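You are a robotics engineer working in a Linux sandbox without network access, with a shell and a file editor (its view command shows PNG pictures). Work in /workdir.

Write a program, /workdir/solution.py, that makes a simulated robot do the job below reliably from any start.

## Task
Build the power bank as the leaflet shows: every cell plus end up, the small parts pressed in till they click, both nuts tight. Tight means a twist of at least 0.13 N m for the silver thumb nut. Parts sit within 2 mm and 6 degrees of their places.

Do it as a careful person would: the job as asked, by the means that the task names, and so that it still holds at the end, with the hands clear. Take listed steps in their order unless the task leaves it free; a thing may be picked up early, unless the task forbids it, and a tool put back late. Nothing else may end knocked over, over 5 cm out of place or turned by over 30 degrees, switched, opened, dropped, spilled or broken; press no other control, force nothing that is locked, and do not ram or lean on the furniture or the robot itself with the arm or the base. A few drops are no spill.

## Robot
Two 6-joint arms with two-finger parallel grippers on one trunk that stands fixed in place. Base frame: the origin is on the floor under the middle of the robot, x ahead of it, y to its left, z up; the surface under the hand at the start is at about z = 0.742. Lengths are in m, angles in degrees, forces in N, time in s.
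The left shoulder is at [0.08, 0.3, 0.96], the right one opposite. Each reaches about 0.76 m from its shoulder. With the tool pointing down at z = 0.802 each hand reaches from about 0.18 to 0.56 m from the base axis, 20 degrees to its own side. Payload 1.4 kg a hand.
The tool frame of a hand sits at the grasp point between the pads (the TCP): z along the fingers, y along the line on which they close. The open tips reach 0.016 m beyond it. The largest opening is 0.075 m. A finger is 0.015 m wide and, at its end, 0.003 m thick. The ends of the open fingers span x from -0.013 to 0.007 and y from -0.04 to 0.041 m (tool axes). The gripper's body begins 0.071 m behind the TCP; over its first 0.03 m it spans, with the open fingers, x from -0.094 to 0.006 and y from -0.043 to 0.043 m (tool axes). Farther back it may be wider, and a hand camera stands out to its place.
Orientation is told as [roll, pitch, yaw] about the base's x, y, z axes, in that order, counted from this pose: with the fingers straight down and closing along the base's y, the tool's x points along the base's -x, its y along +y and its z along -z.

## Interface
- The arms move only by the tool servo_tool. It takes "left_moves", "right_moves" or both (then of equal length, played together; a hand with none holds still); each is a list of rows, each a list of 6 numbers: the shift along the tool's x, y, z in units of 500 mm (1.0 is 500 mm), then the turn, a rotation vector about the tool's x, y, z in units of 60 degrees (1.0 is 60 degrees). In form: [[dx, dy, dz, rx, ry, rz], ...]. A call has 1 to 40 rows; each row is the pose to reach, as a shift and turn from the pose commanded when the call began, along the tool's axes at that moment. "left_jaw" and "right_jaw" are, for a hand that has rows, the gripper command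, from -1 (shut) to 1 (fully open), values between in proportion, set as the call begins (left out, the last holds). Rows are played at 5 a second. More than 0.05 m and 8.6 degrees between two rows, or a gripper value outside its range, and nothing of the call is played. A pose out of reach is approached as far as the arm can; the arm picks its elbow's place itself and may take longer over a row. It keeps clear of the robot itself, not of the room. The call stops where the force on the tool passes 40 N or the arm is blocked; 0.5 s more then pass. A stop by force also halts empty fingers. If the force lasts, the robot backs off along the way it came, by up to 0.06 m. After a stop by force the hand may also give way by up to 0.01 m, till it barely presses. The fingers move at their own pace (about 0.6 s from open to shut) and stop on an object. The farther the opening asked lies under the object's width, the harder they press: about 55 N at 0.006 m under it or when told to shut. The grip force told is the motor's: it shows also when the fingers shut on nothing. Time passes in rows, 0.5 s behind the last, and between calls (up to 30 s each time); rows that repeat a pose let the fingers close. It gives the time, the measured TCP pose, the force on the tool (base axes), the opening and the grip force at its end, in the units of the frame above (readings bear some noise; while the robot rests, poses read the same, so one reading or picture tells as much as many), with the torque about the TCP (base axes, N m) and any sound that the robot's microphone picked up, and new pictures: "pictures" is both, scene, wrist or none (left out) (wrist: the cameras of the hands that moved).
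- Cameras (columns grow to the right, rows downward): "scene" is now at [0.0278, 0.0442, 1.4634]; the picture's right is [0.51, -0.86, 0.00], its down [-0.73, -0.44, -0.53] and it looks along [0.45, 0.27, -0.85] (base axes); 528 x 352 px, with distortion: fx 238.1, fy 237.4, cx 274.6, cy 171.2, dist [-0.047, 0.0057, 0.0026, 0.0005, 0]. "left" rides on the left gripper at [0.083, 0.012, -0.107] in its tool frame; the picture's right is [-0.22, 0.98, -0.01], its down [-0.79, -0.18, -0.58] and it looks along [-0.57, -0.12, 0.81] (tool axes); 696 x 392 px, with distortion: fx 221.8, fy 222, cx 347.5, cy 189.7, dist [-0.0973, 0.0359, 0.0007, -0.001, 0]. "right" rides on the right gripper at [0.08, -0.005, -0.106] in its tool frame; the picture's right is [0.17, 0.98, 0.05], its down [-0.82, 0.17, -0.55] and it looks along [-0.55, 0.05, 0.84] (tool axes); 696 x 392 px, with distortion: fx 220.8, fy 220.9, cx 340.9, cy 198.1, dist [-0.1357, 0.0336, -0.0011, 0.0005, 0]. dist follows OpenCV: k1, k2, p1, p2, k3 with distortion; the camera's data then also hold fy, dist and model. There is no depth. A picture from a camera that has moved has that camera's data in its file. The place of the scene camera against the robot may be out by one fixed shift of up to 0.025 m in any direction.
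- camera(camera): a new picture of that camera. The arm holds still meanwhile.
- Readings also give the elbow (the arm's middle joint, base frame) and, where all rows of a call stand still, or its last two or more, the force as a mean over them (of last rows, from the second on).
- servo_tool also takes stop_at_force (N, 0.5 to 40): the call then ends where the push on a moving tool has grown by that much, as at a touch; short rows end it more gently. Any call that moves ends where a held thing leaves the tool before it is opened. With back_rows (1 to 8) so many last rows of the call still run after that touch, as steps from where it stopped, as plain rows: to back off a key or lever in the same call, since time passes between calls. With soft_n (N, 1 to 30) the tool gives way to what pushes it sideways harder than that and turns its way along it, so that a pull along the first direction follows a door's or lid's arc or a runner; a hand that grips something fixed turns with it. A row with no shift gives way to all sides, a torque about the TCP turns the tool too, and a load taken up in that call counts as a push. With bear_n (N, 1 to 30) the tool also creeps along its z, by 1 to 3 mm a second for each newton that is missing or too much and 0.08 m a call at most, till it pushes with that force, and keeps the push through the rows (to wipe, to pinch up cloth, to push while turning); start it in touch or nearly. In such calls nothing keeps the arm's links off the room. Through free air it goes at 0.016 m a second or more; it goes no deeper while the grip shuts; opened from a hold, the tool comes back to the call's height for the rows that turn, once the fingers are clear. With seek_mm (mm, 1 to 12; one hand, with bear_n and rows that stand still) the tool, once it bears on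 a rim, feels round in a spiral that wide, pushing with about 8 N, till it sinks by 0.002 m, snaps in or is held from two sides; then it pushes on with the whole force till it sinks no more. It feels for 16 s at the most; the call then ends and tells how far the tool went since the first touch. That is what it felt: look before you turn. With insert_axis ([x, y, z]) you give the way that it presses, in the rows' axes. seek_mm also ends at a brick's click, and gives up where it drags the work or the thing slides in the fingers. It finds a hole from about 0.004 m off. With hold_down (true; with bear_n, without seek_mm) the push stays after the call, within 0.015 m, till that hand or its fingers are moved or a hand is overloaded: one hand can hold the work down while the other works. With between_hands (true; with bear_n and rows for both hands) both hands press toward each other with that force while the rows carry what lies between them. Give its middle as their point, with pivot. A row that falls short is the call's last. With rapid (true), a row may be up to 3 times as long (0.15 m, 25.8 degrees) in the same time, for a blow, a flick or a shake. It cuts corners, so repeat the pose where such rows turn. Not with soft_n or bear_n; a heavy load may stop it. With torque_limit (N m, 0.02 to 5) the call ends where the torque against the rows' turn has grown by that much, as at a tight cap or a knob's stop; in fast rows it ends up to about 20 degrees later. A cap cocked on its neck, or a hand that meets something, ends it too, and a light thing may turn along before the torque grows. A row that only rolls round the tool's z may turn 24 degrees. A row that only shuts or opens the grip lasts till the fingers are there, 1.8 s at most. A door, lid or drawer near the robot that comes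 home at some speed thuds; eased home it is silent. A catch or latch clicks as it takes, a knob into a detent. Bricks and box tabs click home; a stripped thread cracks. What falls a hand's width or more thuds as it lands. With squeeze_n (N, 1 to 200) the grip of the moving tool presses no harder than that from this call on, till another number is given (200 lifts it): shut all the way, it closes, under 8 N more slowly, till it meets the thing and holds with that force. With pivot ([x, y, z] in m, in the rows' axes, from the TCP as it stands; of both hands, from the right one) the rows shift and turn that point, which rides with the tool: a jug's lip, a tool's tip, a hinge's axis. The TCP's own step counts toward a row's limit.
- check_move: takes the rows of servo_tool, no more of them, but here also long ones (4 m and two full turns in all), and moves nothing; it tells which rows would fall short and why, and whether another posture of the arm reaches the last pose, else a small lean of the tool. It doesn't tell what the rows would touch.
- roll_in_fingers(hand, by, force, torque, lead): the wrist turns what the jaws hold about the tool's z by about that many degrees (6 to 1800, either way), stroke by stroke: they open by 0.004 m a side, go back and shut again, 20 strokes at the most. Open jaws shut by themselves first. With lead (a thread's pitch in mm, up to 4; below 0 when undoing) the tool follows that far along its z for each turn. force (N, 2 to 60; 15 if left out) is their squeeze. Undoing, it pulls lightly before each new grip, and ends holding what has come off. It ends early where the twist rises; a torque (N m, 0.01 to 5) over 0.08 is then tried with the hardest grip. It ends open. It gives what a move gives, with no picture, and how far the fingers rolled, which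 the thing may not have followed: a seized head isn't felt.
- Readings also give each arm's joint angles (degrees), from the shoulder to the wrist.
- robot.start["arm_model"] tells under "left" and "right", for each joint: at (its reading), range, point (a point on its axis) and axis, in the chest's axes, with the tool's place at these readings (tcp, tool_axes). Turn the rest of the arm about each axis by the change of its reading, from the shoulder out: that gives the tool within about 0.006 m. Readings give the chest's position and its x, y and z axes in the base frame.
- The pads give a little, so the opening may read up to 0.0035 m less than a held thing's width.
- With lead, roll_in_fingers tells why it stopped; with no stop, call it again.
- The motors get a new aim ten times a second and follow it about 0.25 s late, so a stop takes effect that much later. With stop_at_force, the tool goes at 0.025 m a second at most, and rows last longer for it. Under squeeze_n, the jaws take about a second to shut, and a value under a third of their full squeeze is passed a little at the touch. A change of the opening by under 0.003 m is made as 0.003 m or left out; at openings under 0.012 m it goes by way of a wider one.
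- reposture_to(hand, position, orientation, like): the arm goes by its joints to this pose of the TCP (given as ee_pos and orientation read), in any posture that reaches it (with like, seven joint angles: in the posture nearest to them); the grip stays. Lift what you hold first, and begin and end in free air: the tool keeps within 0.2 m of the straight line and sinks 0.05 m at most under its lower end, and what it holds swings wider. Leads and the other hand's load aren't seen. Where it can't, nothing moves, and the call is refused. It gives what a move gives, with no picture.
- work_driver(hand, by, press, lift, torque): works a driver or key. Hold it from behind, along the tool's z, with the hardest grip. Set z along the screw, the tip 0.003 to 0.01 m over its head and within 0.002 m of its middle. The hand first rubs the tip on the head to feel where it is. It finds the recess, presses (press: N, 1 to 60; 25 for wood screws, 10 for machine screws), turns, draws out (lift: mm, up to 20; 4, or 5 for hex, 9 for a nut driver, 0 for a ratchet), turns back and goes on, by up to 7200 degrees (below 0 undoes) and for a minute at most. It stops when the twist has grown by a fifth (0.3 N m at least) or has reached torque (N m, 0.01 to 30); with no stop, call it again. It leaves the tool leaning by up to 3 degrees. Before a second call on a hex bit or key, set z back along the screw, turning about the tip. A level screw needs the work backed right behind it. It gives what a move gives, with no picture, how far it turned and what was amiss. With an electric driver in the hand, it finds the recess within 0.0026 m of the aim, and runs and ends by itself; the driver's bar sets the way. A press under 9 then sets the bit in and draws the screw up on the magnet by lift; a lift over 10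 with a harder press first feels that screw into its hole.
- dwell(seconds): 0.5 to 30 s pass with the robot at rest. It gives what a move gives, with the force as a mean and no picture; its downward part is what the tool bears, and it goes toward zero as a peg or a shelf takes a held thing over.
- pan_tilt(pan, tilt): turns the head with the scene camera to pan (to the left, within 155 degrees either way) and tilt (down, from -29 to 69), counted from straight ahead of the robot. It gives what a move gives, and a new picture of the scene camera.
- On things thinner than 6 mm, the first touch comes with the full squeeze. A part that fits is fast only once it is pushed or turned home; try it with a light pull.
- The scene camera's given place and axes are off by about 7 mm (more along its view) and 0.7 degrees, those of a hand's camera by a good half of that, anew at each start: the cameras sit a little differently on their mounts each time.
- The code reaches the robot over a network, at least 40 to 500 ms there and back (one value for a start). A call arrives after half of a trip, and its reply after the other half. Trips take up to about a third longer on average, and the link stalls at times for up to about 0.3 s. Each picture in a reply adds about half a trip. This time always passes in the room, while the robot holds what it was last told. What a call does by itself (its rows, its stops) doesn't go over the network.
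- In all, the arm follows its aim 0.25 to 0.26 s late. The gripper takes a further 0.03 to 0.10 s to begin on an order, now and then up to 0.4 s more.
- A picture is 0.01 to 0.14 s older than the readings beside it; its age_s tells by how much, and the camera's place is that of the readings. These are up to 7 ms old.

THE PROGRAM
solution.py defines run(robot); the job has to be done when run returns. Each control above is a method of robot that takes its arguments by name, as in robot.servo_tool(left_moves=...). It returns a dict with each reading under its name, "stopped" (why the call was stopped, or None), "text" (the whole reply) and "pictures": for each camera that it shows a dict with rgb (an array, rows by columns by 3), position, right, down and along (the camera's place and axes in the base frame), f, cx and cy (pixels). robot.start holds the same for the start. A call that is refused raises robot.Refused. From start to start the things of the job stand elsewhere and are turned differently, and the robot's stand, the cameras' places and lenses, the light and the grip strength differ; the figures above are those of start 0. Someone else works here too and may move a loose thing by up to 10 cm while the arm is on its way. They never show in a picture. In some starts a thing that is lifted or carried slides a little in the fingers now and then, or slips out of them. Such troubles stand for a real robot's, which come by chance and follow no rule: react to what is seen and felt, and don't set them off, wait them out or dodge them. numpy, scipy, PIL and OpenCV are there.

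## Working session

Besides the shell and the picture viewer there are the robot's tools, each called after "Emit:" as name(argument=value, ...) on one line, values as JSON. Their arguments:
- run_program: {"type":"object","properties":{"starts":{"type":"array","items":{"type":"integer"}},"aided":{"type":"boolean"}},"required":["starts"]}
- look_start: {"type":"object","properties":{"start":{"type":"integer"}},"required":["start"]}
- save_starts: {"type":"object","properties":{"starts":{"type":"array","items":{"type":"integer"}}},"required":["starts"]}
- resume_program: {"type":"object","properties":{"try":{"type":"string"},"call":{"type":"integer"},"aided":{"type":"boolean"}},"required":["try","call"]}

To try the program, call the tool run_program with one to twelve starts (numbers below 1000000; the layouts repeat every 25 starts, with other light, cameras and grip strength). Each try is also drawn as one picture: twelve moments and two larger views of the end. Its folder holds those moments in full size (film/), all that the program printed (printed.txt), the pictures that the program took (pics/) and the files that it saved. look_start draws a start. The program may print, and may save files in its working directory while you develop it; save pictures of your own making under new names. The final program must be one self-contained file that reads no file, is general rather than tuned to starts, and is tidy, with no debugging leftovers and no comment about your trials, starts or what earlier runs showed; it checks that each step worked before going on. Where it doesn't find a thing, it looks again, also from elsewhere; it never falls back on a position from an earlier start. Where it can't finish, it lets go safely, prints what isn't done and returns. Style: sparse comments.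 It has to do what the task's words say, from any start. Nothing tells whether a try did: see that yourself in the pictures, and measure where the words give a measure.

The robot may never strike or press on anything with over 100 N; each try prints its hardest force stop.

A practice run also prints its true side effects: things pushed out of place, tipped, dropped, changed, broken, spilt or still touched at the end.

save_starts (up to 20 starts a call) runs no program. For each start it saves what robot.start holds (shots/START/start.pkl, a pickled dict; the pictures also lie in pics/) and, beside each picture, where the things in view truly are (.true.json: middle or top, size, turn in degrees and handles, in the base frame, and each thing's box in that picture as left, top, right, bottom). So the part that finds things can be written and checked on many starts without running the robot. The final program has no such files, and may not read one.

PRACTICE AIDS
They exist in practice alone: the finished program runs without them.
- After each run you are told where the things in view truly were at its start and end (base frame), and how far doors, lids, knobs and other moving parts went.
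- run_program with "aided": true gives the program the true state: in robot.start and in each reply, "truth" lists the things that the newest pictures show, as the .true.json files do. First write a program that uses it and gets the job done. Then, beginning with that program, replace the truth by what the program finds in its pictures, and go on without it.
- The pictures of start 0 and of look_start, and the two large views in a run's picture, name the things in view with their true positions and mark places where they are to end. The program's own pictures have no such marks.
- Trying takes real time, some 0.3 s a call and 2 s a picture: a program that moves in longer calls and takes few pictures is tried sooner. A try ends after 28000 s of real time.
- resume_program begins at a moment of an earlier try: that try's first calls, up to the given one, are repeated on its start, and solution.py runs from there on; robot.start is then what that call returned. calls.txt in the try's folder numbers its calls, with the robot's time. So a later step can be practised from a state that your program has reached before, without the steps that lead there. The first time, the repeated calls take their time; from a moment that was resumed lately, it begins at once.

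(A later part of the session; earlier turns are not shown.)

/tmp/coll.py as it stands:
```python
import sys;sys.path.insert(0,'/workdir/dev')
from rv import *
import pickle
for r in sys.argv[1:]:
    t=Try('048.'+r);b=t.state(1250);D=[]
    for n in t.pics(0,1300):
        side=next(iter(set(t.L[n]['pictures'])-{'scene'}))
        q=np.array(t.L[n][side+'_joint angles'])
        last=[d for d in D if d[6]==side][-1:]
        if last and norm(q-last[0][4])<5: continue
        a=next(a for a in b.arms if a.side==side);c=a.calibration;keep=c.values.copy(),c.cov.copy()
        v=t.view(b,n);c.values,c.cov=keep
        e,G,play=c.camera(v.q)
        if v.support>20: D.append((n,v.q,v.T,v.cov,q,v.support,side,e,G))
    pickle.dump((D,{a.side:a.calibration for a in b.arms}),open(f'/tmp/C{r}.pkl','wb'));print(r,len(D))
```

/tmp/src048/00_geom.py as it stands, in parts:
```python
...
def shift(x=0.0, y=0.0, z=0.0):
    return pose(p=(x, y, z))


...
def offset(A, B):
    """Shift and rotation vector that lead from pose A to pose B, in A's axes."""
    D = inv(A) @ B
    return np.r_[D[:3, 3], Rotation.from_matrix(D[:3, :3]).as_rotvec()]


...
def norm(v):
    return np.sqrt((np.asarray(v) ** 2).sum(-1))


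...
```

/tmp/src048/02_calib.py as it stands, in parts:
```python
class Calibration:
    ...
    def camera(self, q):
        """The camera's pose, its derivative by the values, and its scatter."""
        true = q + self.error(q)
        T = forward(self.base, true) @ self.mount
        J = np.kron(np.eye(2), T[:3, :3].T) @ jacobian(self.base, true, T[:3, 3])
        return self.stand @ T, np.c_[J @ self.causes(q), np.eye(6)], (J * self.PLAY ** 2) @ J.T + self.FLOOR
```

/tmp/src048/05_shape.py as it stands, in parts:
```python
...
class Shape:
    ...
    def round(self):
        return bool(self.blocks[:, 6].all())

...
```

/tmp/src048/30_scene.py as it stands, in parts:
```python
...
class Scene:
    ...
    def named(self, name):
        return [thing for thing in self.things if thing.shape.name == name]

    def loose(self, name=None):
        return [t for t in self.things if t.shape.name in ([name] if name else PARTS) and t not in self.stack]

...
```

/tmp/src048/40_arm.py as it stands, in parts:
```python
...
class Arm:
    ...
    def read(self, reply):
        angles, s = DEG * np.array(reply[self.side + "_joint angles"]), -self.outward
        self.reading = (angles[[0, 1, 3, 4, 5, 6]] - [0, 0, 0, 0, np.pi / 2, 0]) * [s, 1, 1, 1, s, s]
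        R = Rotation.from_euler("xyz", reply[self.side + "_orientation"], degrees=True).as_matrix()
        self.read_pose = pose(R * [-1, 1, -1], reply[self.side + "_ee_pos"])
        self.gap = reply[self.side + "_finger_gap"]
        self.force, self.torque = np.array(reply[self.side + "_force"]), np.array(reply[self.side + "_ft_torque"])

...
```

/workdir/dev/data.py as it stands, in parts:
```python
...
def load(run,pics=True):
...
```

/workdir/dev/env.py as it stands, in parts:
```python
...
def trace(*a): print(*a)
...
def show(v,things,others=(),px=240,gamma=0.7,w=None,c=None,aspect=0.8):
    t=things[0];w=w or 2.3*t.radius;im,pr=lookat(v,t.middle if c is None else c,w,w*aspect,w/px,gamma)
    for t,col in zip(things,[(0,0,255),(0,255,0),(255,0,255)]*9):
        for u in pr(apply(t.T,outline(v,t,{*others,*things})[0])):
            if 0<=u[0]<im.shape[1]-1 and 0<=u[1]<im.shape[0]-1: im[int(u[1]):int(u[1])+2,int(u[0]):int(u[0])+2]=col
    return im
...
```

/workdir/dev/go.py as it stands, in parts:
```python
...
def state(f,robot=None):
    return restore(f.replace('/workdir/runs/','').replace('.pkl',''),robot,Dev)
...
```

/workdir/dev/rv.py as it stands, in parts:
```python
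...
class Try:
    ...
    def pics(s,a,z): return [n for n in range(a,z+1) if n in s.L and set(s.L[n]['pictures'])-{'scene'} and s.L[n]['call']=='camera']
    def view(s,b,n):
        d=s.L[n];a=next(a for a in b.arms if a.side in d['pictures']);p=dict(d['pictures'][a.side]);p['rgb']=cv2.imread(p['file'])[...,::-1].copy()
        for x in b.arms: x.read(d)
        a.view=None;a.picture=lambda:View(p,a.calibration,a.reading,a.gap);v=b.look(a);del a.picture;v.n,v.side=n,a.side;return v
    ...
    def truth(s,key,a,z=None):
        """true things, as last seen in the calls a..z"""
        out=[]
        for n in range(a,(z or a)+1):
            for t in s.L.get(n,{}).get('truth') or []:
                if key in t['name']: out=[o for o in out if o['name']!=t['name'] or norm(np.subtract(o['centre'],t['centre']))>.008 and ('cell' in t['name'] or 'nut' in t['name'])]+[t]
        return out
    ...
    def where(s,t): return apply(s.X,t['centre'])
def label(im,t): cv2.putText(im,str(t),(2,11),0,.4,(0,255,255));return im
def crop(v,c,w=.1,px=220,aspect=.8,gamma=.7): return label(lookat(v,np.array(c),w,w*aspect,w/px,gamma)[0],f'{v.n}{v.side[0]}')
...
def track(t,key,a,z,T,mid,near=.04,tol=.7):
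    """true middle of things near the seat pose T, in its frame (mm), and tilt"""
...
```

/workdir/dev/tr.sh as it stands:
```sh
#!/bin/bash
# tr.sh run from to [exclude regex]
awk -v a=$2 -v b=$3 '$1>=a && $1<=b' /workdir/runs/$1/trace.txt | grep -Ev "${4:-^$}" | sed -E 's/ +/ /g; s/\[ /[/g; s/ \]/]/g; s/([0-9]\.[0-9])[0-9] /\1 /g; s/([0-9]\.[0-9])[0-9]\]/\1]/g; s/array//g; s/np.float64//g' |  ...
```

```bash
cd /workdir; (python /tmp/coll.py 200 205 217 & python /tmp/coll.py 206 219; wait); dev/r <<'E'
import pickle
U=np.repeat([MM,DEG],3)
h=lambda q,a:max(a*DEG-q[2],0)/((a-15)*DEG)
F={'none':lambda q:np.zeros(1),
 'h70':lambda q:np.array([6*h(q,70)]),
 'h70,45':lambda q:np.array([5*h(q,70),4*h(q,45)]),
 'h70,45,q1':lambda q:np.array([5*h(q,70),4*h(q,45),5*h(q,70)*(abs(q[0])-.4)]),
 'sq':lambda q:np.array([6*h(q,80)**2,4*h(q,45)]),
 'rbf':lambda q:np.outer([5*h(q,70),4*h(q,45)],np.exp(-((abs(q[0])/DEG-np.array([0,30,60]))/28)**2)).ravel()}
print(list(F))
for r in '200 205 206 209 211 213 214 217 219 222 223'.split():
  D,C=pickle.load(open(f'/tmp/C{r}.pkl','rb'))
  for side in 'left','right':
    c=C[side];DD=[d for d in D if d[6]==side and d[5]>20];o=[]
    for name,f in F.items():
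        m=len(f(DD[0][1]));x=np.zeros(24+3*m);P=np.diag(np.r_[c.spread,np.full(3*m,MM)]**2);E=[]
        for n,q,T,cov,_,s,sd,e,G in DD:
            A=np.c_[G,np.kron(f(q),np.r_[e[:3,:3].T,np.zeros((3,3))])];y=offset(e,T)-A@x
            K=P@A.T@np.linalg.inv(A@P@A.T+c.camera(q)[2]+cov);x=x+K@y;P=P-K@A@P
            if n>45 and q[2]<55*DEG:E.append(norm(y[:3])/MM)
        o.append('%4.1f/%4.1f'%(np.sqrt(np.mean(np.square(E))),max(E)))
    print(r,side[0],len(E),round(min(d[1][2] for d in DD)/DEG),' '.join(o))
E
```

```text
206 132
219 127
200 98
205 153
217 132
['none', 'h70', 'h70,45', 'h70,45,q1', 'sq', 'rbf']
200 l 14 34  1.7/ 2.3  1.6/ 2.3  1.6/ 2.3  1.6/ 2.3  1.6/ 2.3  1.5/ 2.2
200 r 5 30  3.1/ 4.7  2.2/ 3.1  2.1/ 3.1  2.0/ 3.2  2.0/ 2.8  2.0/ 3.1
205 l 15 36  1.4/ 2.5  1.4/ 2.3  1.4/ 2.3  1.4/ 2.0  1.4/ 2.2  1.4/ 2.1
205 r 14 34  1.3/ 2.1  1.3/ 2.5  1.3/ 2.6  1.3/ 2.6  1.3/ 2.6  1.4/ 2.6
206 l 16 34  2.0/ 2.9  2.0/ 3.1  2.1/ 3.1  1.9/ 2.8  2.1/ 3.4  1.9/ 2.7
206 r 6 36  0.8/ 1.2  1.0/ 1.6  1.0/ 1.4  0.9/ 1.2  1.1/ 1.7  0.9/ 1.4
209 l 9 36  2.3/ 3.7  1.9/ 2.7  2.3/ 4.7  1.7/ 2.7  2.3/ 4.9  1.8/ 3.0
209 r 21 16  8.9/15.1  5.2/12.2  5.2/12.2  4.9/ 8.3  5.4/12.8  4.5/ 7.3
211 l 8 31  1.7/ 2.7  1.4/ 2.4  1.3/ 2.3  1.4/ 2.3  1.4/ 2.3  1.4/ 2.3
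211 r 3 42  5.8/ 6.8  4.0/ 4.6  4.1/ 4.7  3.9/ 5.0  4.0/ 4.5  4.3/ 5.9
213 l 7 43  1.6/ 2.2  1.7/ 2.5  1.7/ 2.5  1.8/ 2.7  1.7/ 2.5  1.9/ 3.0
213 r 7 30  1.9/ 2.6  1.9/ 3.2  2.0/ 3.3  2.0/ 3.3  2.1/ 3.4  2.1/ 3.3
214 l 14 24  1.8/ 4.3  1.6/ 3.9  1.7/ 3.9  1.8/ 3.9  1.7/ 3.9  1.9/ 4.1
214 r 13 35  1.7/ 3.1  1.8/ 3.5  1.7/ 3.5  1.8/ 3.7  1.8/ 3.5  1.8/ 3.7
217 l 4 32  2.9/ 3.9  2.7/ 4.0  2.8/ 4.0  2.3/ 3.1  2.7/ 4.0  2.3/ 3.1
217 r 9 33  5.4/ 8.0  3.5/ 5.8  3.1/ 5.8  3.1/ 5.9  3.0/ 5.4  3.1/ 6.1
219 l 24 28  2.9/ 5.3  2.8/ 5.9  2.8/ 6.1  2.7/ 5.9  2.8/ 6.1  2.6/ 5.9
219 r 14 35  1.4/ 2.8  1.4/ 2.7  1.4/ 2.7  1.4/ 2.7  1.4/ 2.8  1.5/ 2.8
222 l 7 44  1.6/ 2.3  1.6/ 2.4  1.6/ 2.4  1.7/ 2.5  1.5/ 2.3  1.7/ 2.4
222 r 7 35  1.8/ 2.3  1.7/ 2.8  1.7/ 2.7  1.7/ 2.7  1.8/ 3.1  1.8/ 2.9
223 l 22 19  4.9/11.7  3.8/ 8.7  2.8/ 7.7  2.9/ 8.2  2.7/ 7.5  3.0/ 8.6
223 r 28 32  1.6/ 2.5  1.7/ 3.1  1.7/ 3.0  1.7/ 3.0  1.7/ 3.2  1.6/ 3.0
```

```bash
cd /workdir; W=150 dev/tr.sh 048_start223 1105 1350 'trim|ADV' | head -90; grep -iE "side eff|pushed|tipped|dropp" runs/048_start223/printed.txt | cut -c1-600
```

```text
1110 twist 0.0 [0. 0. 3. 6. 4. -2. -1. 1. 10. 11. 9. 14. 14. 17. 20. 17. 23. 23.]
1113 plan nut [721.6 -179.0 740.9] None inf None
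1113 make way 8.0
1113 coax nut right [-29.6 4.6 1.2 0. 0. 0.] [12.9 74.2 52.9 12.2 -1.5 -100.9] 42 0.643
1118 miss [-1.1 0.7 -1.4] 1.1 52
1120 miss [-1.9 -0.3 -1.8] 1.7 54
1122 miss [1.2 -1.1 -0.7] 1.4 52
1124 miss [0.5 -0.7 1.7] 0.8 53
1135 lies nut [(3, 52, 97), (3, 49, 90), (178, 33, 45), (55, 27, 25), (4, 52, 98), (3, 52, 98), (167, 35, 50)]
1135 review nut [683.7 -181.1 740.7] 1 0.52
1135 plan nut [683.7 -181.1 740.7] right 2.1 40
1137 seen [5.2 0.3 -1.4] 0.3 0.6 184
1139 miss [-0.1 0.5 1.0] 1.8 132
1141 miss [0.8 -0.6 1.6] 2.8 131
1143 miss [1.7 -0.5 1.0] 1.7 124
1145 miss [2.7 0.4 1.3] 2.2 125
1147 miss [0.2 -0.6 1.0] 1.8 130
1147 seen [-0.8 -0.9 1.] 0.2 0.4 130
1149 gap 17.3 19.6
1150 gauge [0.7 0.8 0.5 -0.8 -0.3 0.8] [38] 0.4 None
1157 gauge [-0.9 -0.2 -0.3 0.1 -0.4 0.4] [41, 36] 0.6 (([-1.01, -2.32, 0.1]), 0.8, [48, 54], (0.24))
1159 miss [-0.9 1.2 -0.1] 0.5 298
1169 depth [-0.3 -0.1 -0.9 -0.4 0.0 -0.1] [-2.4 -2.2 0.1] seek
1173 depth [5.1 0.6 -2.9 0.0 -6.2 1.1] [-2.5 -1.8 1.7] seek
1176 gauge [3.2 0.1 -2.9 0.5 1.4 -0.0] [36, 33] 0.4 (([-0.04, -0.31, 0.2]), 0.87, [52, 64], (0.24))
1178 miss [-1.5 1.1 -1.7] 0.7 293
1184 depth [-9.3 -0.4 -10.1 -0.4 2.0 -0.1] [-1.1 -0.3 2.1] hook
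1190 gauge [0.9 0.0 -1.0 0.1 2.9 0.0] [38, 35] 0.6 (([0.34, 0.11, 0.1]), 0.88, [46, 57], (0.27))
1192 miss [-2.0 1.1 -2.3] 1.0 289
1197 depth [1.0 0.6 -2.0 -0.2 -0.1 0.0] [-0.9 -0.8 1.5] stir
1200 gauge [1.0 -1.3 -2.7 -0.0 14.1 -1.1] [35, 39] 0.4 (([-0.08, -0.22, -0.0]), 0.87, [52, 49], (0.29))
1200 driven 3.4 3.6 10.5
1204 inspect nut [-0.2 -5.7 2.8 13. 9.6 -4.4] [23, 20, 38] 0.3 0
1204 plan nut [537.5 59.2 840.8] left 2.2 45
1207 seen [30.5 15.3 -0.5] 0.3 0.1 322
1207 TROUBLE the nut has moved 
1214 lies nut [(59, 15, 0), (91, 12, 0), (56, 11, 0), (91, 11, 0), (61, 16, 0), (114, 14, 0), (60, 12, 0)]
1214 review nut [562.9 62.7 839.9] 1 0.15
1214 TROUBLE the nut was not what it seemed 
1223 lies nut [(0, 20, 14), (55, 21, 13), (1, 19, 12), (55, 17, 3), (13, 15, 1), (49, 21, 12), (17, 15, 3)]
1223 lies nut [(57, 20, 12), (90, 13, 0), (56, 12, 0), (88, 12, 0), (57, 21, 16), (109, 14, 0), (64, 16, 2)]
1223 found [(nut, 20), (nut, 18)]
1223 lies nut [(177, 33, 34), (178, 31, 33), (2, 24, 22), (88, 24, 18), (162, 25, 18), (161, 25, 21), (12, 26, 24)]
1223 lies nut [(89, 25, 18), (89, 23, 14), (58, 15, 0), (92, 15, 0), (86, 23, 12), (86, 24, 15), (79, 21, 8)]
1223 found [(nut, 23), (nut, 16)]
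1229 lies nut [(2, 17, 6), (60, 17, 4), (177, 13, 0), (178, 12, 0), (2, 70, 129), (67, 35, 45), (159, 13, 0)]
1229 review nut [523.6 161.7 838.3] 1 0.7
1229 plan nut [523.6 161.7 838.3] left 1.6 35
1231 seen [-1.4 -0.3 -0.0] 0.4 0.8 263
1233 miss [1.1 -1.6 0.0] 1.1 210
1235 miss [-1.4 -0.8 -0.8] 1.4 211
1237 miss [0.4 -0.2 -0.8] 1.3 212
1237 seen [1.3 0.5 -0.4] 0.4 0.7 212
1239 gap 18.2 19.6
1240 gauge [-0.7 1.1 0.1 -0.1 0.0 0.2] [41] 0.8 None
1247 gauge [-1.4 -2.4 -1.2 0.5 0.0 -0.0] [31, 28] 0.5 (([0.19, 0.24, 0.4]), 0.13, [54, 48], (0.22))
1251 miss [34.7 18.2 23.9] 13.5 288
1253 miss [20.6 2.4 32.4] 13.2 300
1255 miss [21.9 -4.8 33.8] 13.7 286
1256 TROUBLE the nut slipped out of the fingers 
1257 STOP stopped in row 23 (left hand): the held thing left the tool; the commanded pose is now the measured one 
1258 TROUBLE stopped in row 23 (left hand): the held thing left the tool; the commanded pose is now the measured one 
1266 lies nut [(57, 44, 22), (56, 40, 20), (90, 14, 0), (0, 11, 0), (63, 13, 0), (62, 14, 0), (96, 11, 0)]
1266 lies nut [(54, 27, 26), (55, 22, 16), (0, 8, 0), (0, 7, 0), (45, 26, 22), (42, 22, 15), (30, 14, 0)]
1266 found [(nut, 27), (nut, 24)]
1266 lies nut [(89, 26, 12), (58, 27, 11), (58, 23, 9), (90, 25, 8), (89, 27, 13), (65, 38, 18), (55, 20, 5)]
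1266 lies nut [(2, 23, 30), (91, 24, 27), (2, 22, 27), (178, 18, 7), (7, 18, 12), (92, 22, 21), (8, 17, 9)]
1266 found [(nut, 32), (nut, 15)]
1276 lies nut [(56, 15, 0), (57, 6, 0), (89, 4, 0), (89, 4, 0), (54, 17, 4), (39, 10, 0), (53, 17, 4)]
1276 review nut [674.5 121.5 856.9] 1 0.15
1276 TROUBLE the nut was not what it seemed 
1282 lies nut [(55, 38, 53), (54, 27, 30), (179, 20, 11), (89, 19, 7), (51, 28, 33), (51, 35, 51), (146, 34, 46)]
1282 lies nut [(55, 26, 22), (57, 24, 18), (90, 15, 0), (1, 13, 0), (51, 25, 18), (51, 17, 4), (89, 14, 0)]
1282 found [(nut, 34), (nut, 23)]
1282 lies nut [(89, 23, 18), (92, 17, 3), (91, 16, 1), (59, 14, 0), (84, 28, 30), (93, 21, 12), (91, 14, 0)]
1282 lies nut [(87, 26, 23), (88, 23, 16), (91, 15, 0), (58, 12, 0), (82, 21, 15), (84, 25, 24), (96, 21, 12)]
1282 found [(nut, 25), (nut, 23)]
1289 lies nut [(85, 14, 0), (86, 14, 0), (56, 9, 0), (90, 8, 0), (88, 7, 0), (98, 7, 0), (82, 17, 4)]
1289 review nut [583.7 91.2 737.9] 0 0.17
1289 plan nut [583.7 91.2 737.9] None inf None
1289 make way 23.0
1289 coax nut left [-119.9 1.4 -3.5 0. 0. 0.] [-13.6 81.9 24.6 56. 21.3 -25.6] 28 0.537
1295 miss [-3.0 -2.1 4.8] 3.1 82
1297 miss [0.5 -0.5 1.3] 0.6 80
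1308 lies nut [(56, 5, 0), (57, 3, 0), (90, 0, 0), (90, 0, 0), (66, 6, 0), (59, 3, 0), (88, 1, 0)]
1308 review nut [578.0 202.5 749.2] 0 0.06
1308 TROUBLE the nut was not what it seemed 
1318 lies nut [(55, 28, 40), (54, 25, 28), (91, 21, 16), (89, 20, 13), (36, 27, 30), (38, 30, 45), (126, 24, 26)]
1318 lies nut [(56, 27, 19), (54, 25, 15), (2, 17, 5), (2, 16, 4), (36, 21, 9), (37, 21, 8), (34, 35, 33)]
1318 found [(nut, 32), (nut, 25)]
```

View /workdir/runs/048_start223/film.png

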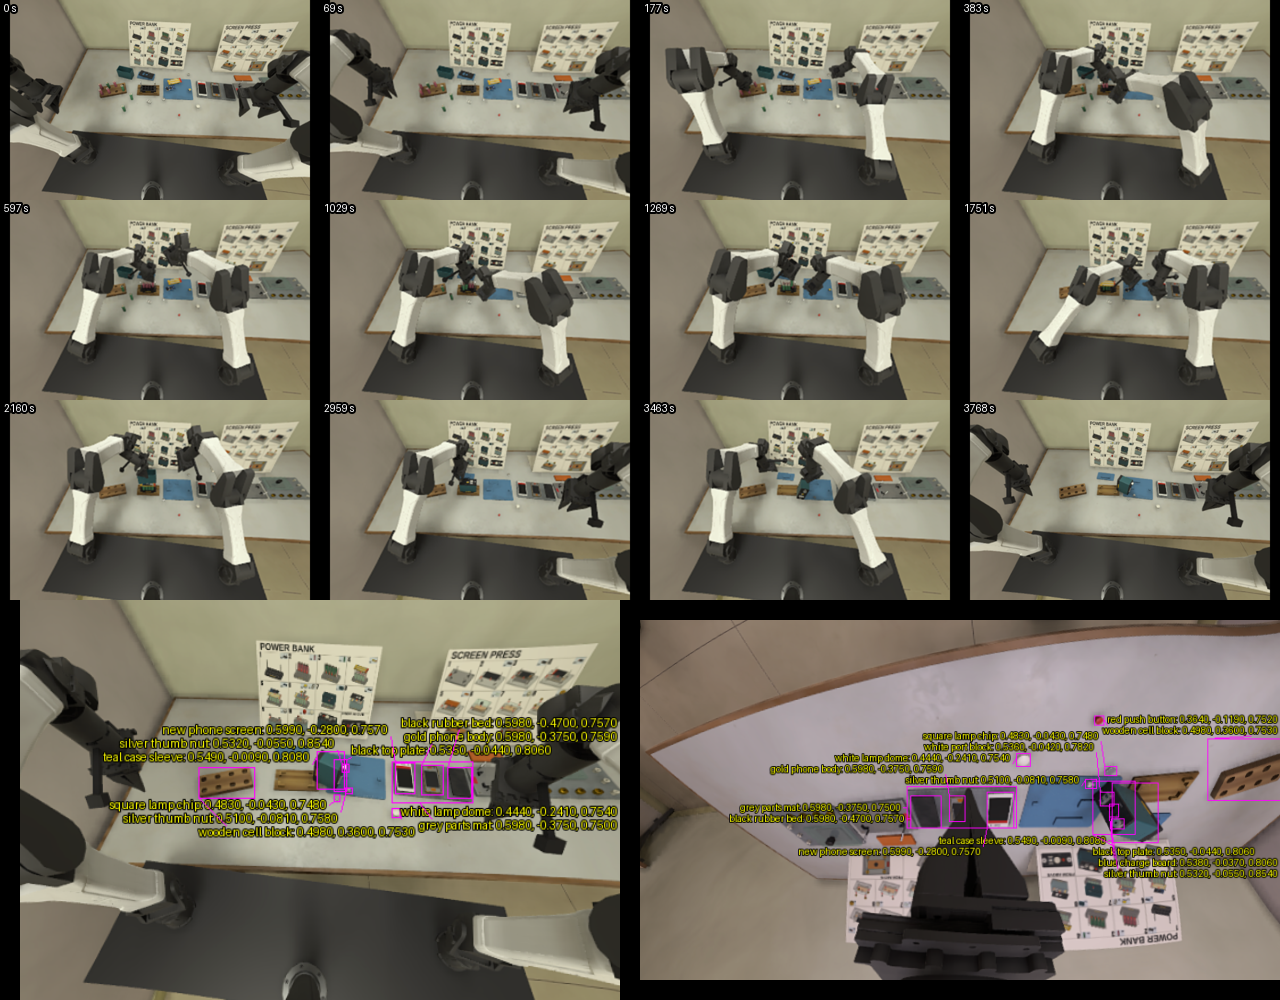

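```bash
cd /workdir; sed -n 111,307p src/30_scene.py; dev/r <<'E'
t=Try('048.223');b=t.state(1150)
top=b.scene.named('top plate')[0];s=top.shape.scale
T=top.T@shift(*s*np.array([*STUDS[1],6]));print(T[:3,3])
track(t,'nut',1150,1250,T,6.4,near=.07)
ims=[]
for n in t.pics(1166,1215):
    v=t.view(b,n);ims.append(crop(v,T[:3,3]+.005*UP,.07,175))
out(ims)
E
```

```text
def merit(thing):
    return thing.rating * (1 if thing.upright else 0.9)


class Scene:
    """The table, the holder, the parts and what else stands about."""

    AREA = (0.1, -0.7), (0.85, 0.85)

    def __init__(self, views):
        self.views, self.shapes = list(views), make_shapes()
        self.things, self.risers, self.mistaken = [], [], []
        self.level, self.landmarks = rough_alignment(views), Landmarks()
        self.add_landmarks(views, UP, self.level + np.arange(-0.02, 0.036, 0.002))
        stand = about(np.array([0.5, 0, self.level]), table_tilt(self.landmarks.points))
        self.landmarks = Landmarks()
        for view in views:
            view.T, view.calibration.stand = stand @ view.T, stand
            view.mask_hand(2)
        self.add_landmarks(views, UP, self.level + np.arange(-0.02, 0.036, 0.002))
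        facing = rot(2, -12 * DEG) @ rot(1, -55 * DEG) @ UP
        self.add_landmarks(views, facing, facing @ [0.75, 0, self.level] + np.arange(-0.15, 0.15, 0.003))
        self.boards = leaning_boards(self.landmarks.points, self.level)
        balance_white(views, self.level)

    def add_landmarks(self, views, normal, depths):
        for view in views:
            nearest = sorted(self.views, key=lambda other: norm(other.eye - view.eye))
            self.landmarks.extend(view, nearest[1:11], normal, depths)
        for _ in range(2):
            self.landmarks.refine(self.views)

    def named(self, name):
        return [thing for thing in self.things if thing.shape.name == name]

    def loose(self, name=None):
        return [t for t in self.things if t.shape.name in ([name] if name else PARTS) and t not in self.stack]

    def clearance(self, balls, skip=(), table=True, room=0.03):
        if table:
            heights = balls @ [0, 0, 1, -1] - self.level
            low = balls[heights < room + 0.02]
            to_clutter = self.clutter.query(low[:, :3], distance_upper_bound=0.08)[0] - low[:, 3] - 0.01
            room = min(heights.min(), to_clutter.min(initial=room))
        for thing in self.things + self.boards + self.risers:
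            near = balls[norm(balls[:, :3] - thing.middle) - balls[:, 3] < thing.radius + room]
            if len(near) and thing not in skip:
                room = min(room, (thing.shape.distance(thing.T, near[:, :3]) - near[:, 3]).min())
        return room

    def inside(self, points, skip):
        hit = np.zeros(points.shape[:-1], bool)
        for thing in {*self.things, *self.boards, *self.risers} - {skip}:
            near = norm(points - thing.middle) < thing.radius
            hit[near] |= thing.shape.distance(thing.T, points[near]) < 0
        return hit

    def free_spots(self, thing):
        """Places on the bare table and on the risers where the thing may be set down."""
        room = max(thing.shape.bounds()[1, :2]) * 0.8
        cells = np.argwhere(self.bare[::8, ::8] > room) * 8 * Mosaic.PITCH
        places = [(*(self.AREA[0] + cell[::-1]), self.level) for cell in cells]
        places = [p for p in places if self.clearance(np.array([[*p, 0]]) + [0, 0, 0.01, 0], [thing], False, 1) > room + 0.015]
        places += [riser.T[:3, 3] for riser in self.risers if min(riser.radius / thing.radius, 1) > 0.3
                   and self.clearance(moved(riser.T, np.zeros((1, 4))), [thing, riser], False, 1) > 0.02]
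        return pose(p=np.reshape(places, (-1, 3)))

    def map_table(self, mosaic):
        """Notes the bare table about the work, the risers, and where unknown things lie."""
        table, mat = (mosaic.share(colour, np.array([[0, 0, self.level]])) for colour in ("table", "mat"))
        bare = (table > 0.6).astype(np.uint8)
        cells = [(thing.corners[:, :2] - self.AREA[0]) / mosaic.PITCH for thing in self.things]
        known = cv2.fillConvexPoly(0 * bare, cv2.convexHull(np.concatenate(cells).astype(np.int32)), 1)
        known = cv2.distanceTransform(1 - known, cv2.DIST_L2, 3) * mosaic.PITCH < 0.1
        self.bare = cv2.distanceTransform(bare * known, cv2.DIST_L2, 3) * mosaic.PITCH
        self.risers = [Thing(Shape("riser").solid(-9, 0, *1.15 * thing.shape.bounds()[1, :2] / MM), thing.T)
                       for thing in self.things if thing.T[2, 3] > self.level + 7 * MM and thing.shape.name in ON_RISERS]
        points = mosaic.grid[::4, ::4][cv2.blur(table + mat, (5, 5))[::4, ::4] < 0.25]
        points = np.c_[points, np.full(len(points), self.level + 0.01)]
        self.note_clutter(points[apply(inv(self.holder.T), points)[:, 0] > 0.25])

    def note_clutter(self, points):
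        self.clutter = cKDTree(points[np.min([t.shape.distance(t.T, points) for t in self.things], axis=0) > 0.03])

    def move_stack(self, base, before):
        for thing in self.stack:
            if thing is not base:
                thing.T = base.T @ inv(before) @ thing.T

    def is_free(self, thing):
        """Whether the thing is clear of all that is known, and neither on nor under a loose part."""
        room = max(min(np.subtract(*thing.shape.bounds()[::-1])) / 2 - 3 * MM, MM)
        column = thing.middle + np.arange(-20, 21, 2)[:, None] * MM * UP
        return (all(board.shape.distance(board.T, thing.middle) > -0.02 for board in self.boards)
                and all(other.shape.distance(other.T, column if other in self.loose() else thing.middle).min() > room
                        and norm(other.middle - thing.middle) > 8 * MM for other in self.things if other is not thing))

    def refine(self, thing, views, flat=3.0, height=2.5, tilt=1.0):
        others = [other for other in self.things if other.shape is not thing.shape or norm(other.middle - thing.middle) > 15 * MM]
        search(thing.doubt(flat, height, tilt, 7), views, others, 200 if tilt < 5 else 600)
        fit([thing.doubt(3, height, min(tilt, 3), 4)], views, others)
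        thing.rating = likeness(thing, views, others)(thing.T[None], 0)[0]
        return thing

    def seems_gone(self, thing, views):
        views = [view for view in best_views(views, thing, 4)
                 if norm(view.eye - thing.middle) < 0.4 and len(outline(view, thing, self.things)[0]) > 20]
        return len(views) > 1 and self.refine(Thing(thing.shape, thing.T), views).rating < 0.22 * thing.shape.plainness

    def identify(self, thing, views):
        """The best of all the ways in which the thing may lie about its place."""
        def evidence(trial, trust=1.0):
            surplus = trust * merit(trial) - 0.2 * shape.plainness
            return surplus * (sum((outline(view, trial, others)[2] ** 2).sum() for view in views) if surplus > 0 else 1)

        shape, found = thing.shape, [thing]
        jitter = pose(p=RANDOM.normal(0, [2 * MM + 0.05 * thing.radius] * 2 + [2 * MM], (40, 3)))
        floor = max(thing.T[2, 3] - shape.reach(-thing.T[2, :3]), self.level + MM)
        others = [other for other in self.things if other is not thing]
        for R in shape.lies:
            turns = spin(2, np.arange(1 if shape.round and abs(R[2, 2]) > 0.9 else 18) * 20 * DEG)
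            trials = [Thing(shape, T) for T in shift(*thing.middle[:2]) @ turns @ resting(shape, R, floor)]
            ratings = [likeness(trial, views[:3], others)(jitter @ trial.T, 1.5 * MM).max() for trial in trials]
            found += [self.refine(trials[k], views, 3 + 50 * thing.radius) for k in np.argsort(ratings)[-2:]]
        found.sort(key=evidence, reverse=True)
        leaning = [self.refine(Thing(shape, trial.T), views, 3, 4, 10) for trial in found[:3]]
        best = max(leaning, key=evidence)
        trace(" lies", thing, [(round(np.arccos(min(t.T[2, 2], 1)) / DEG), round(100 * t.rating), round(evidence(t))) for t in found[:4] + leaning])
        return best if evidence(best, 0.85) > evidence(found[0]) else found[0]

    def open_share(self, thing, mosaic):
        """How much of what lies around the thing is table, mat, wood or something known."""
        ring, ways = apply(thing.T, thing.shape.balls()[:, :3]), compass(12)
        ring = (*thing.middle[:2], ring[:, 2].min()) + ways * (((ring - thing.middle) @ ways.T).max(0) + 8 * MM)[:, None]
        known = np.min([other.shape.distance(other.T, ring) for other in self.things], axis=0) < 6 * MM
        return np.minimum(known + sum(mosaic.at(colour, ring) for colour in ("table", "mat", "wood")) / 0.7, 1).mean()

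    def credit(self, thing):
        """Less than one where such a thing has been looked for in vain."""
        return 0.85 ** sum(other.shape is thing.shape and norm(other.middle - thing.middle) < 0.02 for other in self.mistaken)

    def candidates(self, mosaic, name, wanted, any_lie):
        shape, tops = self.shapes[name], [round((thing.corners[:, 2].max() - self.level) / MM) for thing in self.stack]
        lifts = [11.5] if name in ON_RISERS else [0] if name in ("rack", "sleeve") else [1, 5]
        rests = [resting(shape, R, self.level + lift * MM) for R in shape.lies[:4 if any_lie else 1]
                 for lift in ({*lifts, 1, 6, 18, tops[0], max(tops)} if any_lie else lifts)]
        trials = [t for t in mosaic.candidates(shape, rests, 100) if norm(t.middle - self.holder.middle) < 0.65 and self.is_free(t)]
        trials.sort(key=lambda thing: -thing.rating * self.credit(thing))
        scores, found = [thing.rating * self.credit(thing) for thing in trials[:12]], []
        for thing, score in zip(trials, scores):
            trust, views = min(score / min(scores[:wanted]) + 0.2, 1), best_views(mosaic.views, thing, 7)
            if len(views) > 1 and trust > 0.7:
                self.refine(thing, views, 3 + 50 * thing.radius, 4 if any_lie else 2.5)
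                found.append((thing, trust * self.credit(thing) * min(self.open_share(thing, mosaic) + 0.15, 1)))
        found.sort(key=lambda item: -merit(item[0]) * item[1])
        for thing, trust in found[:wanted + 1]:
            if any_lie or thing.radius < 0.025:
                thing = self.identify(thing, best_views(mosaic.views, thing, 7))
            thing.rating *= trust
            yield thing

    def missing(self):
        return {name: count - len(self.named(name)) for name, count in {"rack": 1, **PARTS}.items() if count > len(self.named(name))}

    def find_parts(self, mosaic, any_lie=False, least=0.25):
        """Adds the missing things that the mosaic's views show, and returns them."""
        known = len(self.things)
        for name, wanted in self.missing().items():
            found = sorted(self.candidates(mosaic, name, wanted, any_lie), key=merit, reverse=True)
            trace("found", [(t, round(100 * merit(t))) for t in found])
            for thing in found:
                plain = merit(thing) / thing.shape.plainness ** any_lie > least + 0.05 * (not thing.upright)
                if plain and name in self.missing() and self.is_free(thing):
                    self.things.append(thing)
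        return self.things[known:]

    def find_holder(self, mosaic):
        shape, best = self.shapes["holder in jig"], (0.3, None, None)
        rests = [shift(z=self.level + z) for z in np.arange(-12, 12, 4) * MM]
        for trial, scale in itertools.product(mosaic.candidates(shape, rests, 3), (0.95 * MM, MM, 1.05 * MM)):
            shape.scale, thing = scale, Thing(shape, trial.T)
            views = best_views(mosaic.views, thing, 6)
            best = max(best, (search(thing.doubt(3, 4, 0.05, 4), views), thing, scale), key=lambda item: item[0])
        trace("holder", best)
        if best[1] is None:
            raise Trouble("the cell holder is not to be seen")
        _, both, shape.scale = best
        mosaic.maps.clear()
        views = best_views(mosaic.views, both, 14)
        fit([both.doubt(3, 3, 0.05, 3)], views, (), (3, 2, 2, 1.5), rescale=True)
        for other in self.shapes.values():
            other.scale = shape.scale
        self.level = both.T[2, 3] - 7.5 * shape.scale
        self.holder, jig = (Thing(self.shapes[name], both.T).doubt(1, 0.2, 0.05, 1) for name in ("holder", "jig"))
        self.things, self.stack = [self.holder, jig], [self.holder]
        fit(self.things, views)
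[0.54 0.06 0.83]
1153[2.8 -3.6 13.6 T2] 1158[-1.3 -4.2 10.6 T2] 1160[0.6 -5.4 7.6 T2] 1162[-1.2 -3.2 11.6 T2] 1164[-0.4 -5.3 8.6 T2] 1166[-0.2 -3.3 8.6 T2] 1168[0.7 -4.4 5.6 T2] 1170[-2.0 -1.1 3.6 T0] 1174[-3.0 -1.1 9.6 T1] 1175[-2.1 -2.2 9.6 T1] 1177[1.3 -9.5 9.6 T11] 1179[2.3 -9.6 9.6 T11] 1181[2.3 -9.5 4.6 T11] 1182[10.4 -20.3 0.5 T6] 1183[7.8 -16.0 0.6 T6] 1185[9.5 -19.2 9.5 T7] 1191[0.4 -8.4 9.6 T2] 1193[1.5 -6.5 10.6 T2] 1195[0.6 -5.4 8.6 T2] 1196[0.5 -6.4 5.6 T2] 1198[-0.3 -4.3 5.6 T1] 1242[-28.1 34.1 34.7 T24] 1244[-27.1 34.0 34.7 T24] 1248[-26.2 33.9 34.7 T24] 1250[-15.6 40.1 34.7 T25]
```

View /workdir/v/a.png

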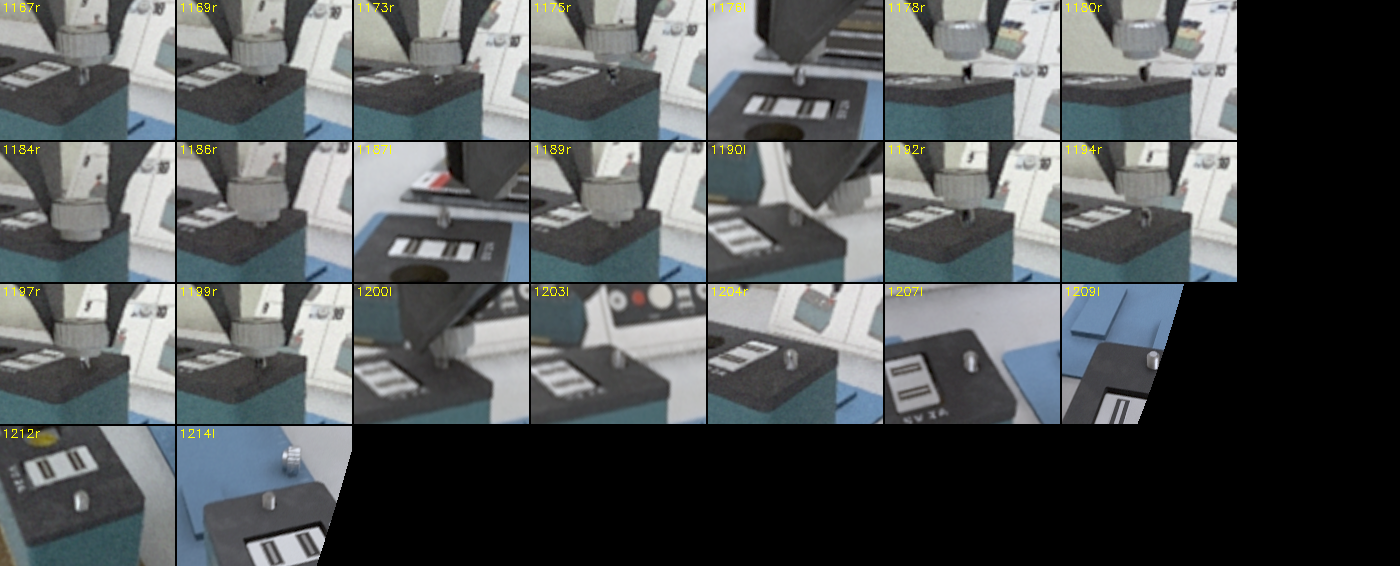

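```bash
cd /workdir; sed -n 55,69p dev/env.py; cat dev/gv.py | head -30; dev/r <<'E'
import re
for r in '209 211 213 214 217 222 223'.split():
    t=Try('048.'+r);tr=open(t.dir+'/trace.txt').read().splitlines()
    for n,d in t.L.items():
        if 'seek_mm' in (d.get('kw') or {}):
            nxt=[l for l in tr if l.split()[0].isdigit() and n<int(l.split()[0])<n+12 and ('depth' in l or 'driven' in l or 'inspect' in l)]
            step=[l for l in tr if ' ADV ' in l and int(l.split()[0])<=n][-1].split()[3]
            print(r,n,step,'|',re.split(r'\n|; left_ee|time:',d['text'])[0][:230],'|',re.sub(' +',' ',nxt[0])[:40])
E
```

```text
def lookat(v,c,w,h,res,gamma=0.7,im=None):
    """re-projects a view onto an upright virtual camera looking at c; returns picture and projector"""
    z=unit(np.array(c)-v.eye);x=unit(np.cross(z,UP));y=np.cross(z,x);d=norm(c-v.eye)
    gx,gy=np.meshgrid(np.arange(-w/2,w/2,res),np.arange(-h/2,h/2,res));uv=v.project(c+gx[...,None]*x+gy[...,None]*y)
    a=sample(v.rgb,uv,cv2.INTER_CUBIC).astype('f')*(150/np.median(v.rgb[v.free>0][::20],0));a[((uv<0)|(uv>v.lens.size)).any(-1)]=0
    def pr(P):
        Q=np.asarray(P)-v.eye;return (np.stack([Q@x,Q@y],-1)*d/(Q@z)[...,None]+[w/2,h/2])/res
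    return (255*np.clip(a/255,0,1)**gamma).astype(np.uint8)[...,::-1].copy(),pr
NAMES={'black top plate':'top plate','blue charge board':'charge board','green round cell':'green cell','pink round cell':'pink cell','silver thumb nut':'nut','square lamp chip':'lamp chip','teal case sleeve':'sleeve','white port block':'port block','yellow contact plate':'contact plate','white lamp dome':'dome','red push button':'button'}
def show(v,things,others=(),px=240,gamma=0.7,w=None,c=None,aspect=0.8):
    t=things[0];w=w or 2.3*t.radius;im,pr=lookat(v,t.middle if c is None else c,w,w*aspect,w/px,gamma)
    for t,col in zip(things,[(0,0,255),(0,255,0),(255,0,255)]*9):
        for u in pr(apply(t.T,outline(v,t,{*others,*things})[0])):
            if 0<=u[0]<im.shape[1]-1 and 0<=u[1]<im.shape[0]-1: im[int(u[1]):int(u[1])+2,int(u[0]):int(u[0])+2]=col
    return im
"""gv.py names run@call ... : overlays of replayed gauges"""
from ga import *
ims=[];px=int(os.environ.get('PX',175))
for a in sys.argv[2:]:
    r,n=a.split('@')
    def hook(b,arm,row):
        if row[1]==int(n): ims.extend(label(show(x.view,[arm.held],b.scene.things,px,aspect=float(os.environ.get('AS',1))),a[4:]) for x in (arm,arm.partner))
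    for row in replay(Try(r),sys.argv[1].split(','),hook):
        if row[1]>=int(n): break
out(ims)
209 1004 nut |  | 1007 depth [ 0.59 0.4 -1.82 6.23 -3.75 -
209 1241 nut |  | 1244 depth [ 1.64 -0.32 -2.54 0.27 -4.82
211 1115 nut |  | 1118 depth [-1.25 0.8 -0.75 0.48 6.02 -0
211 1269 nut |  | 1272 depth [-1.13 0.1 -3.61 -0.05 2.36 -
211 1355 button |  | 1358 depth [ 0.05 -0.21 -4.06 0.54 -1.43
211 1414 dome |  | 1417 depth [ 0.09 -0.43 -3.53 0.4 0.76 -
213 832 button |  | 834 depth [ 0.55 0.08 -4.37 -0.32 -3.25 
214 1571 button |  | 1574 depth [ 6.34 0.83 -0.2 1.15 -8.68 0
214 1652 dome |  | 1654 depth [ 0.05 0.29 -5.62 -0.98 0.52 
217 892 nut |  | 895 depth [ 1.49 -0.57 -2.07 -2.55 0.64 
217 1062 nut |  | 1065 depth [ 0.14 1.22 -0.99 4.08 0.33 1
217 1357 button |  | 1360 depth [-4.72 -3.82 2.2 -2.32 7.88 -
217 1398 button |  | 1401 depth [-7.56 -0.48 -7.81 -1.65 7.14
217 1465 button |  | 1468 depth [-3.73 -2.47 1.81 0.25 9.03 0
217 1606 button |  | 1609 depth [-0.04 0.27 -3.97 0.14 -0.54 
222 1183 nut |  | 1186 depth [ 1.3 -0.25 -3.18 -4.44 -0.52
222 1428 button |  | 1431 depth [-0.28 -1.62 -3.57 -0.7 0.14 
222 1528 dome |  | 1531 depth [ 0.7 1.59 -4.86 2.42 -1.82 0
223 1035 nut |  | 1038 depth [ 0.37 0.86 -2.44 1.54 -1.91 
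223 1170 nut |  | 1173 depth [ 5.18 0.61 -2.98 0.01 -6.29 
```

```bash
cd /workdir; dev/r <<'E'
t=Try('048.223');b=t.state(1135)
nut=b.scene.loose('nut')[0];print(nut.middle/MM,[t.where(x)/MM for x in t.truth('nut',1130,1140)])
ims=[]
for n in t.pics(1128,1147)[:5]+[1147]:
    v=t.view(b,n);ims+=[label(show(v,[nut],b.scene.things,230),n)]
b=t.state(1150);a=b.arms[1]
for n in t.pics(1150,1157)+[1173,1176]:
    v=t.view(b,n);ims+=[label(show(v,[a.held],b.scene.things,230),n),crop(v,a.held.middle,.042,230)]
out(ims)
E
```

```text
[ 683.74 -181.12  740.78] [array([ 683.52, -179.56,  741.  ]), array([523.7 , 161.37, 836.87])]
```

View /workdir/v/a.png

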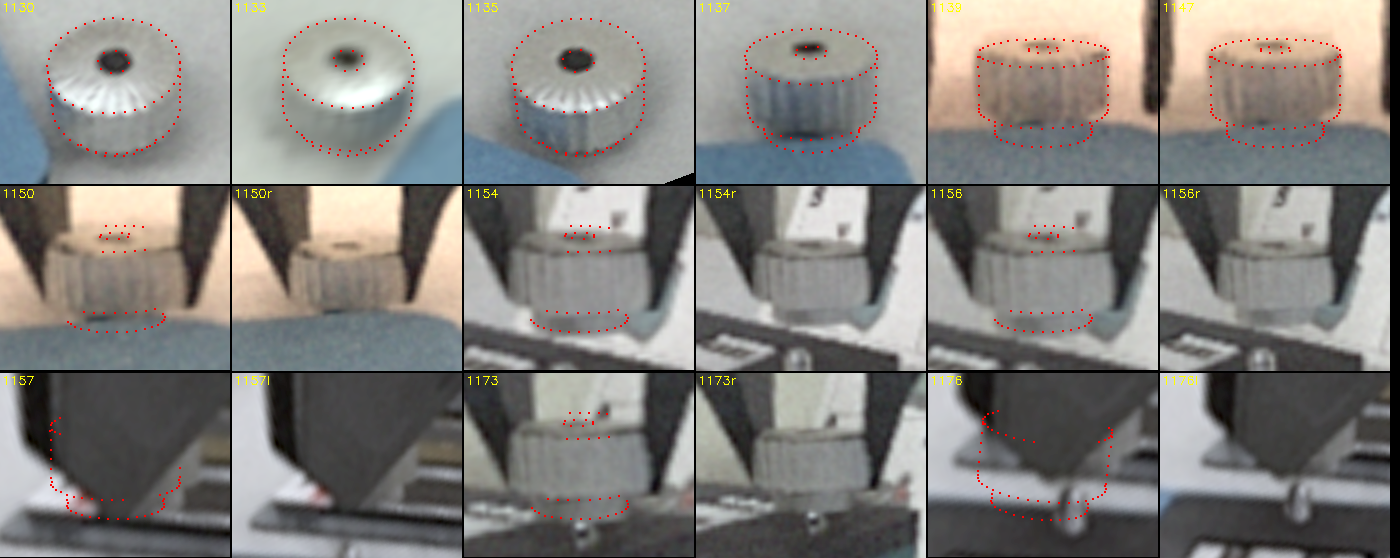

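```bash
cd /workdir; W=170 dev/tr.sh 048_start204 436 495 'trim|ADV|miss' | head -30; echo; W=170 dev/tr.sh 048_start205 560 760 'trim|ADV|miss|lies' | head -80
```

```text
437 gauge [0.7 -0.2 -0.4 -0.1 -1.0 0.1] [51, 42] 0.9 (([0.07, -0.14, -0.0]), 0.72, [32, 33], (0.2))
437 driven 0.6 10.7 0.9
441 inspect green cell [-0.2 -0.7 -0.2 -0.4 -0.1 -0.1] [64, 35, 32] 0.6 0
441 plan green cell [427.2 215.6 778.7] left 1.8 45
444 seen [0.4 -0.6 0.3] 0.5 0.9 18
446 seen [0.5 1.0 -0.4] 0.6 0.9 12
448 gap 17.3 18.2
449 gauge [1.8 0.0 0.3 -0.2 -1.2 0.2] [65] 0.9 None
450 STOP stopped in row 6 (left hand): the held thing left the tool; the commanded pose is now the measured one 
451 TROUBLE the green cell slipped out of the fingers 
462 found [(green cell, 1), (green cell, 1)]
462 lies green cell [(93, 62, 79), (90, 56, 59), (90, 56, 59), (1, 2, 0), (95, 64, 84), (90, 57, 60), (90, 56, 58)]
462 found [(green cell, 56)]
470 lies green cell [(89, 52, 61), (91, 52, 48), (91, 45, 47), (1, 3, 0), (89, 52, 61), (91, 54, 51), (89, 51, 61)]
470 review green cell [499.5 357.6 755.8] 0 0.52
470 polarity -0.61
470 plan green cell [498.5 357.8 755.8] None inf None
470 make way 6.6
470 coax green cell left [11.2 0.5 -16.5 0. 0. 0.] [-0.4 47.8 85.5 32.8 -16.5 18.2] 22 0.392
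472 TROUBLE the left arm finds no free way 
480 lies green cell [(90, 59, 78), (89, 62, 62), (89, 62, 62), (2, 4, 0), (90, 59, 78), (89, 62, 63), (89, 60, 61)]
480 review green cell [501.7 357.9 755.8] 0 0.59
480 polarity -0.53
480 plan green cell [500.7 358.2 755.8] None inf None
480 make way 6.4
480 coax green cell left [19.7 -0.0 -3.3 0. 0. 0.] [-1.5 52.4 78.3 42.5 -18.7 28.6] 20 0.404
482 TROUBLE the left arm finds no free way 
489 lies green cell [(90, 60, 66), (89, 53, 60), (89, 53, 60), (1, 6, 0), (90, 59, 66), (89, 53, 60), (88, 53, 60)]
489 review green cell [500.7 356.3 756.7] 0 0.6
491 polarity -1.23

562 gauge [-0.1 2.6 1.0 1.1 0.0 -0.3] [42, 35] 0.6 (([0.13, 0.22, 0.0]), 0.7, [37, 38], (0.26))
562 driven 0.8 12.7 0.6
566 inspect green cell [0.4 0.2 -0.2 0.7 -0.1 -0.2] [64, 33, 33] 0.6 0
566 plan contact plate [702.3 -10.1 741.4] None inf None
566 make way 15.6
566 shunt charge board left 10.1 [360. -20. 727.5] 1.0
569 seen [-0.3 -0.0 0.2] 0.4 0.7 111
581 seen [0.8 0.0 -0.2] 0.2 0.7 70
583 gap 0.0 33.7
585 TROUBLE the charge board was not caught well 
595 found [(charge board, 44), (charge board, 13)]
600 review charge board [618.0 -30.5 741.1] 1 0.49
600 plan contact plate [702.3 -10.1 741.4] None inf None
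600 make way 12.5
600 coax contact plate right [-4.9 -7. -0.0 -0.3 0.9 -69.9] [21.5 93.0 23.5 7.8 -12.1 -74.2] 57 0.701
619 review contact plate [663.9 -19.6 739.7] 1 0.64
619 plan contact plate [663.9 -19.6 739.7] None inf None
619 shunt contact plate right 14.7 [360. 240. 727.5] 1.0
621 seen [-0.0 0.2 0.2] 0.5 0.9 0
633 seen [-0.1 -0.2 0.1] 0.6 0.9 0
635 gap 0.0 41.2
637 TROUBLE the contact plate was not caught well 
648 found [(contact plate, 52)]
655 review charge board [603.0 -35.3 739.3] 1 0.17
655 TROUBLE the charge board was not what it seemed 
658 review contact plate [663.6 -22.5 739.5] 1 0.61
669 found [(charge board, 28), (charge board, 11)]
669 found [(charge board, 28), (charge board, 11)]
674 review charge board [587.6 -27.9 739.0] 1 0.41
674 plan contact plate [663.6 -22.5 739.5] None inf None
674 shunt contact plate right 13.8 [380. 120. 727.5] 1.0
676 seen [0.1 -0.0 -0.1] 0.6 0.8 2
684 seen [0.0 0.2 -0.0] 0.5 0.8 1
686 gap 40.599999999999994 41.2
687 gauge [-1.3 -0.2 1.1 0.8 -0.5 -0.4] [40] 0.6 None
692 gauge [-5. -0.4 -1.1 -0.4 0.7 0.5] [46, 38] 0.7 None
694 gauge [-4.7 -0.4 -1.1 -0.4 0.6 0.4] [47, 40] 0.7 None
696 plan contact plate [378.3 124.0 730.3] left 4.8 15
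699 seen [-0.0 0.1 0.1] 0.6 0.9 3
711 seen [-0.0 -0.0 0.0] 0.5 0.9 1
713 gap 40.300000000000004 41.2
714 gauge [-1.4 0.3 -0.6 0.1 0.4 -0.4] [57] 0.9 None
720 gauge [-0.1 -0.0 -0.0 0.0 -0.0 -0.0] [60] 0.9 (([-0.02, 0.24, 0.2]), 0.68, [274, 253], (0.24))
730 depth [-0.5 -0.6 -5.8 -0.5 -0.0 0.0] [-2.8 0.3 1.2] stir
733 gauge [0.2 0.0 -0.0 0.1 -0.2 -0.0] [60, 50] 0.9 (([0.31, 0.33, 0.1]), 0.72, [268, 237], (0.26))
733 driven 0.8 -0.3 0.5
737 inspect contact plate [-0.7 0.3 -0.4 0.1 -0.1 -0.3] [66, 63, 53] 0.6 0
737 plan charge board [587.6 -27.9 739.0] None inf None
737 shunt charge board right 6.5 [360. 0. 727.5] 1.0
741 seen [-1.1 1.4 0.0] 0.3 0.5 91
745 seen [-0.1 0.2 -0.4] 0.2 0.6 67
747 STOP stopped in row 2 (right hand): the held thing left the tool; the commanded pose is now the measured one 
748 TROUBLE stopped in row 2 (right hand): the held thing left the tool; the commanded pose is now the measured one 
748 plan charge board [586.4 -26.3 738.7] None inf None
748 shunt charge board left 6.8 [360. -20. 727.5] 1.0
751 seen [0.1 0.9 -0.0] 0.0 0.0 77
751 TROUBLE the charge board is no longer where it was 
760 found [(charge board, 9), (charge board, 8)]
760 found [(charge board, 17), (charge board, 10)]
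```

```bash
cd /workdir; dev/r <<'E'
t=Try('048.204');b=t.state(470);c=b.scene.loose('green cell')[0]
ims=[]
for n in t.pics(451,470)[-4:]:
    v=t.view(b,n);ims+=[label(show(v,[c],b.scene.things,340,w=.25),n)]
t=Try('048.205');b=t.state(737);c=b.scene.loose('charge board')[0]
for n in t.pics(735,752):
    v=t.view(b,n);ims+=[label(show(v,[c],b.scene.things,340,w=.22),n)]
out(ims[:16])
E
```

```text
(no output)
```

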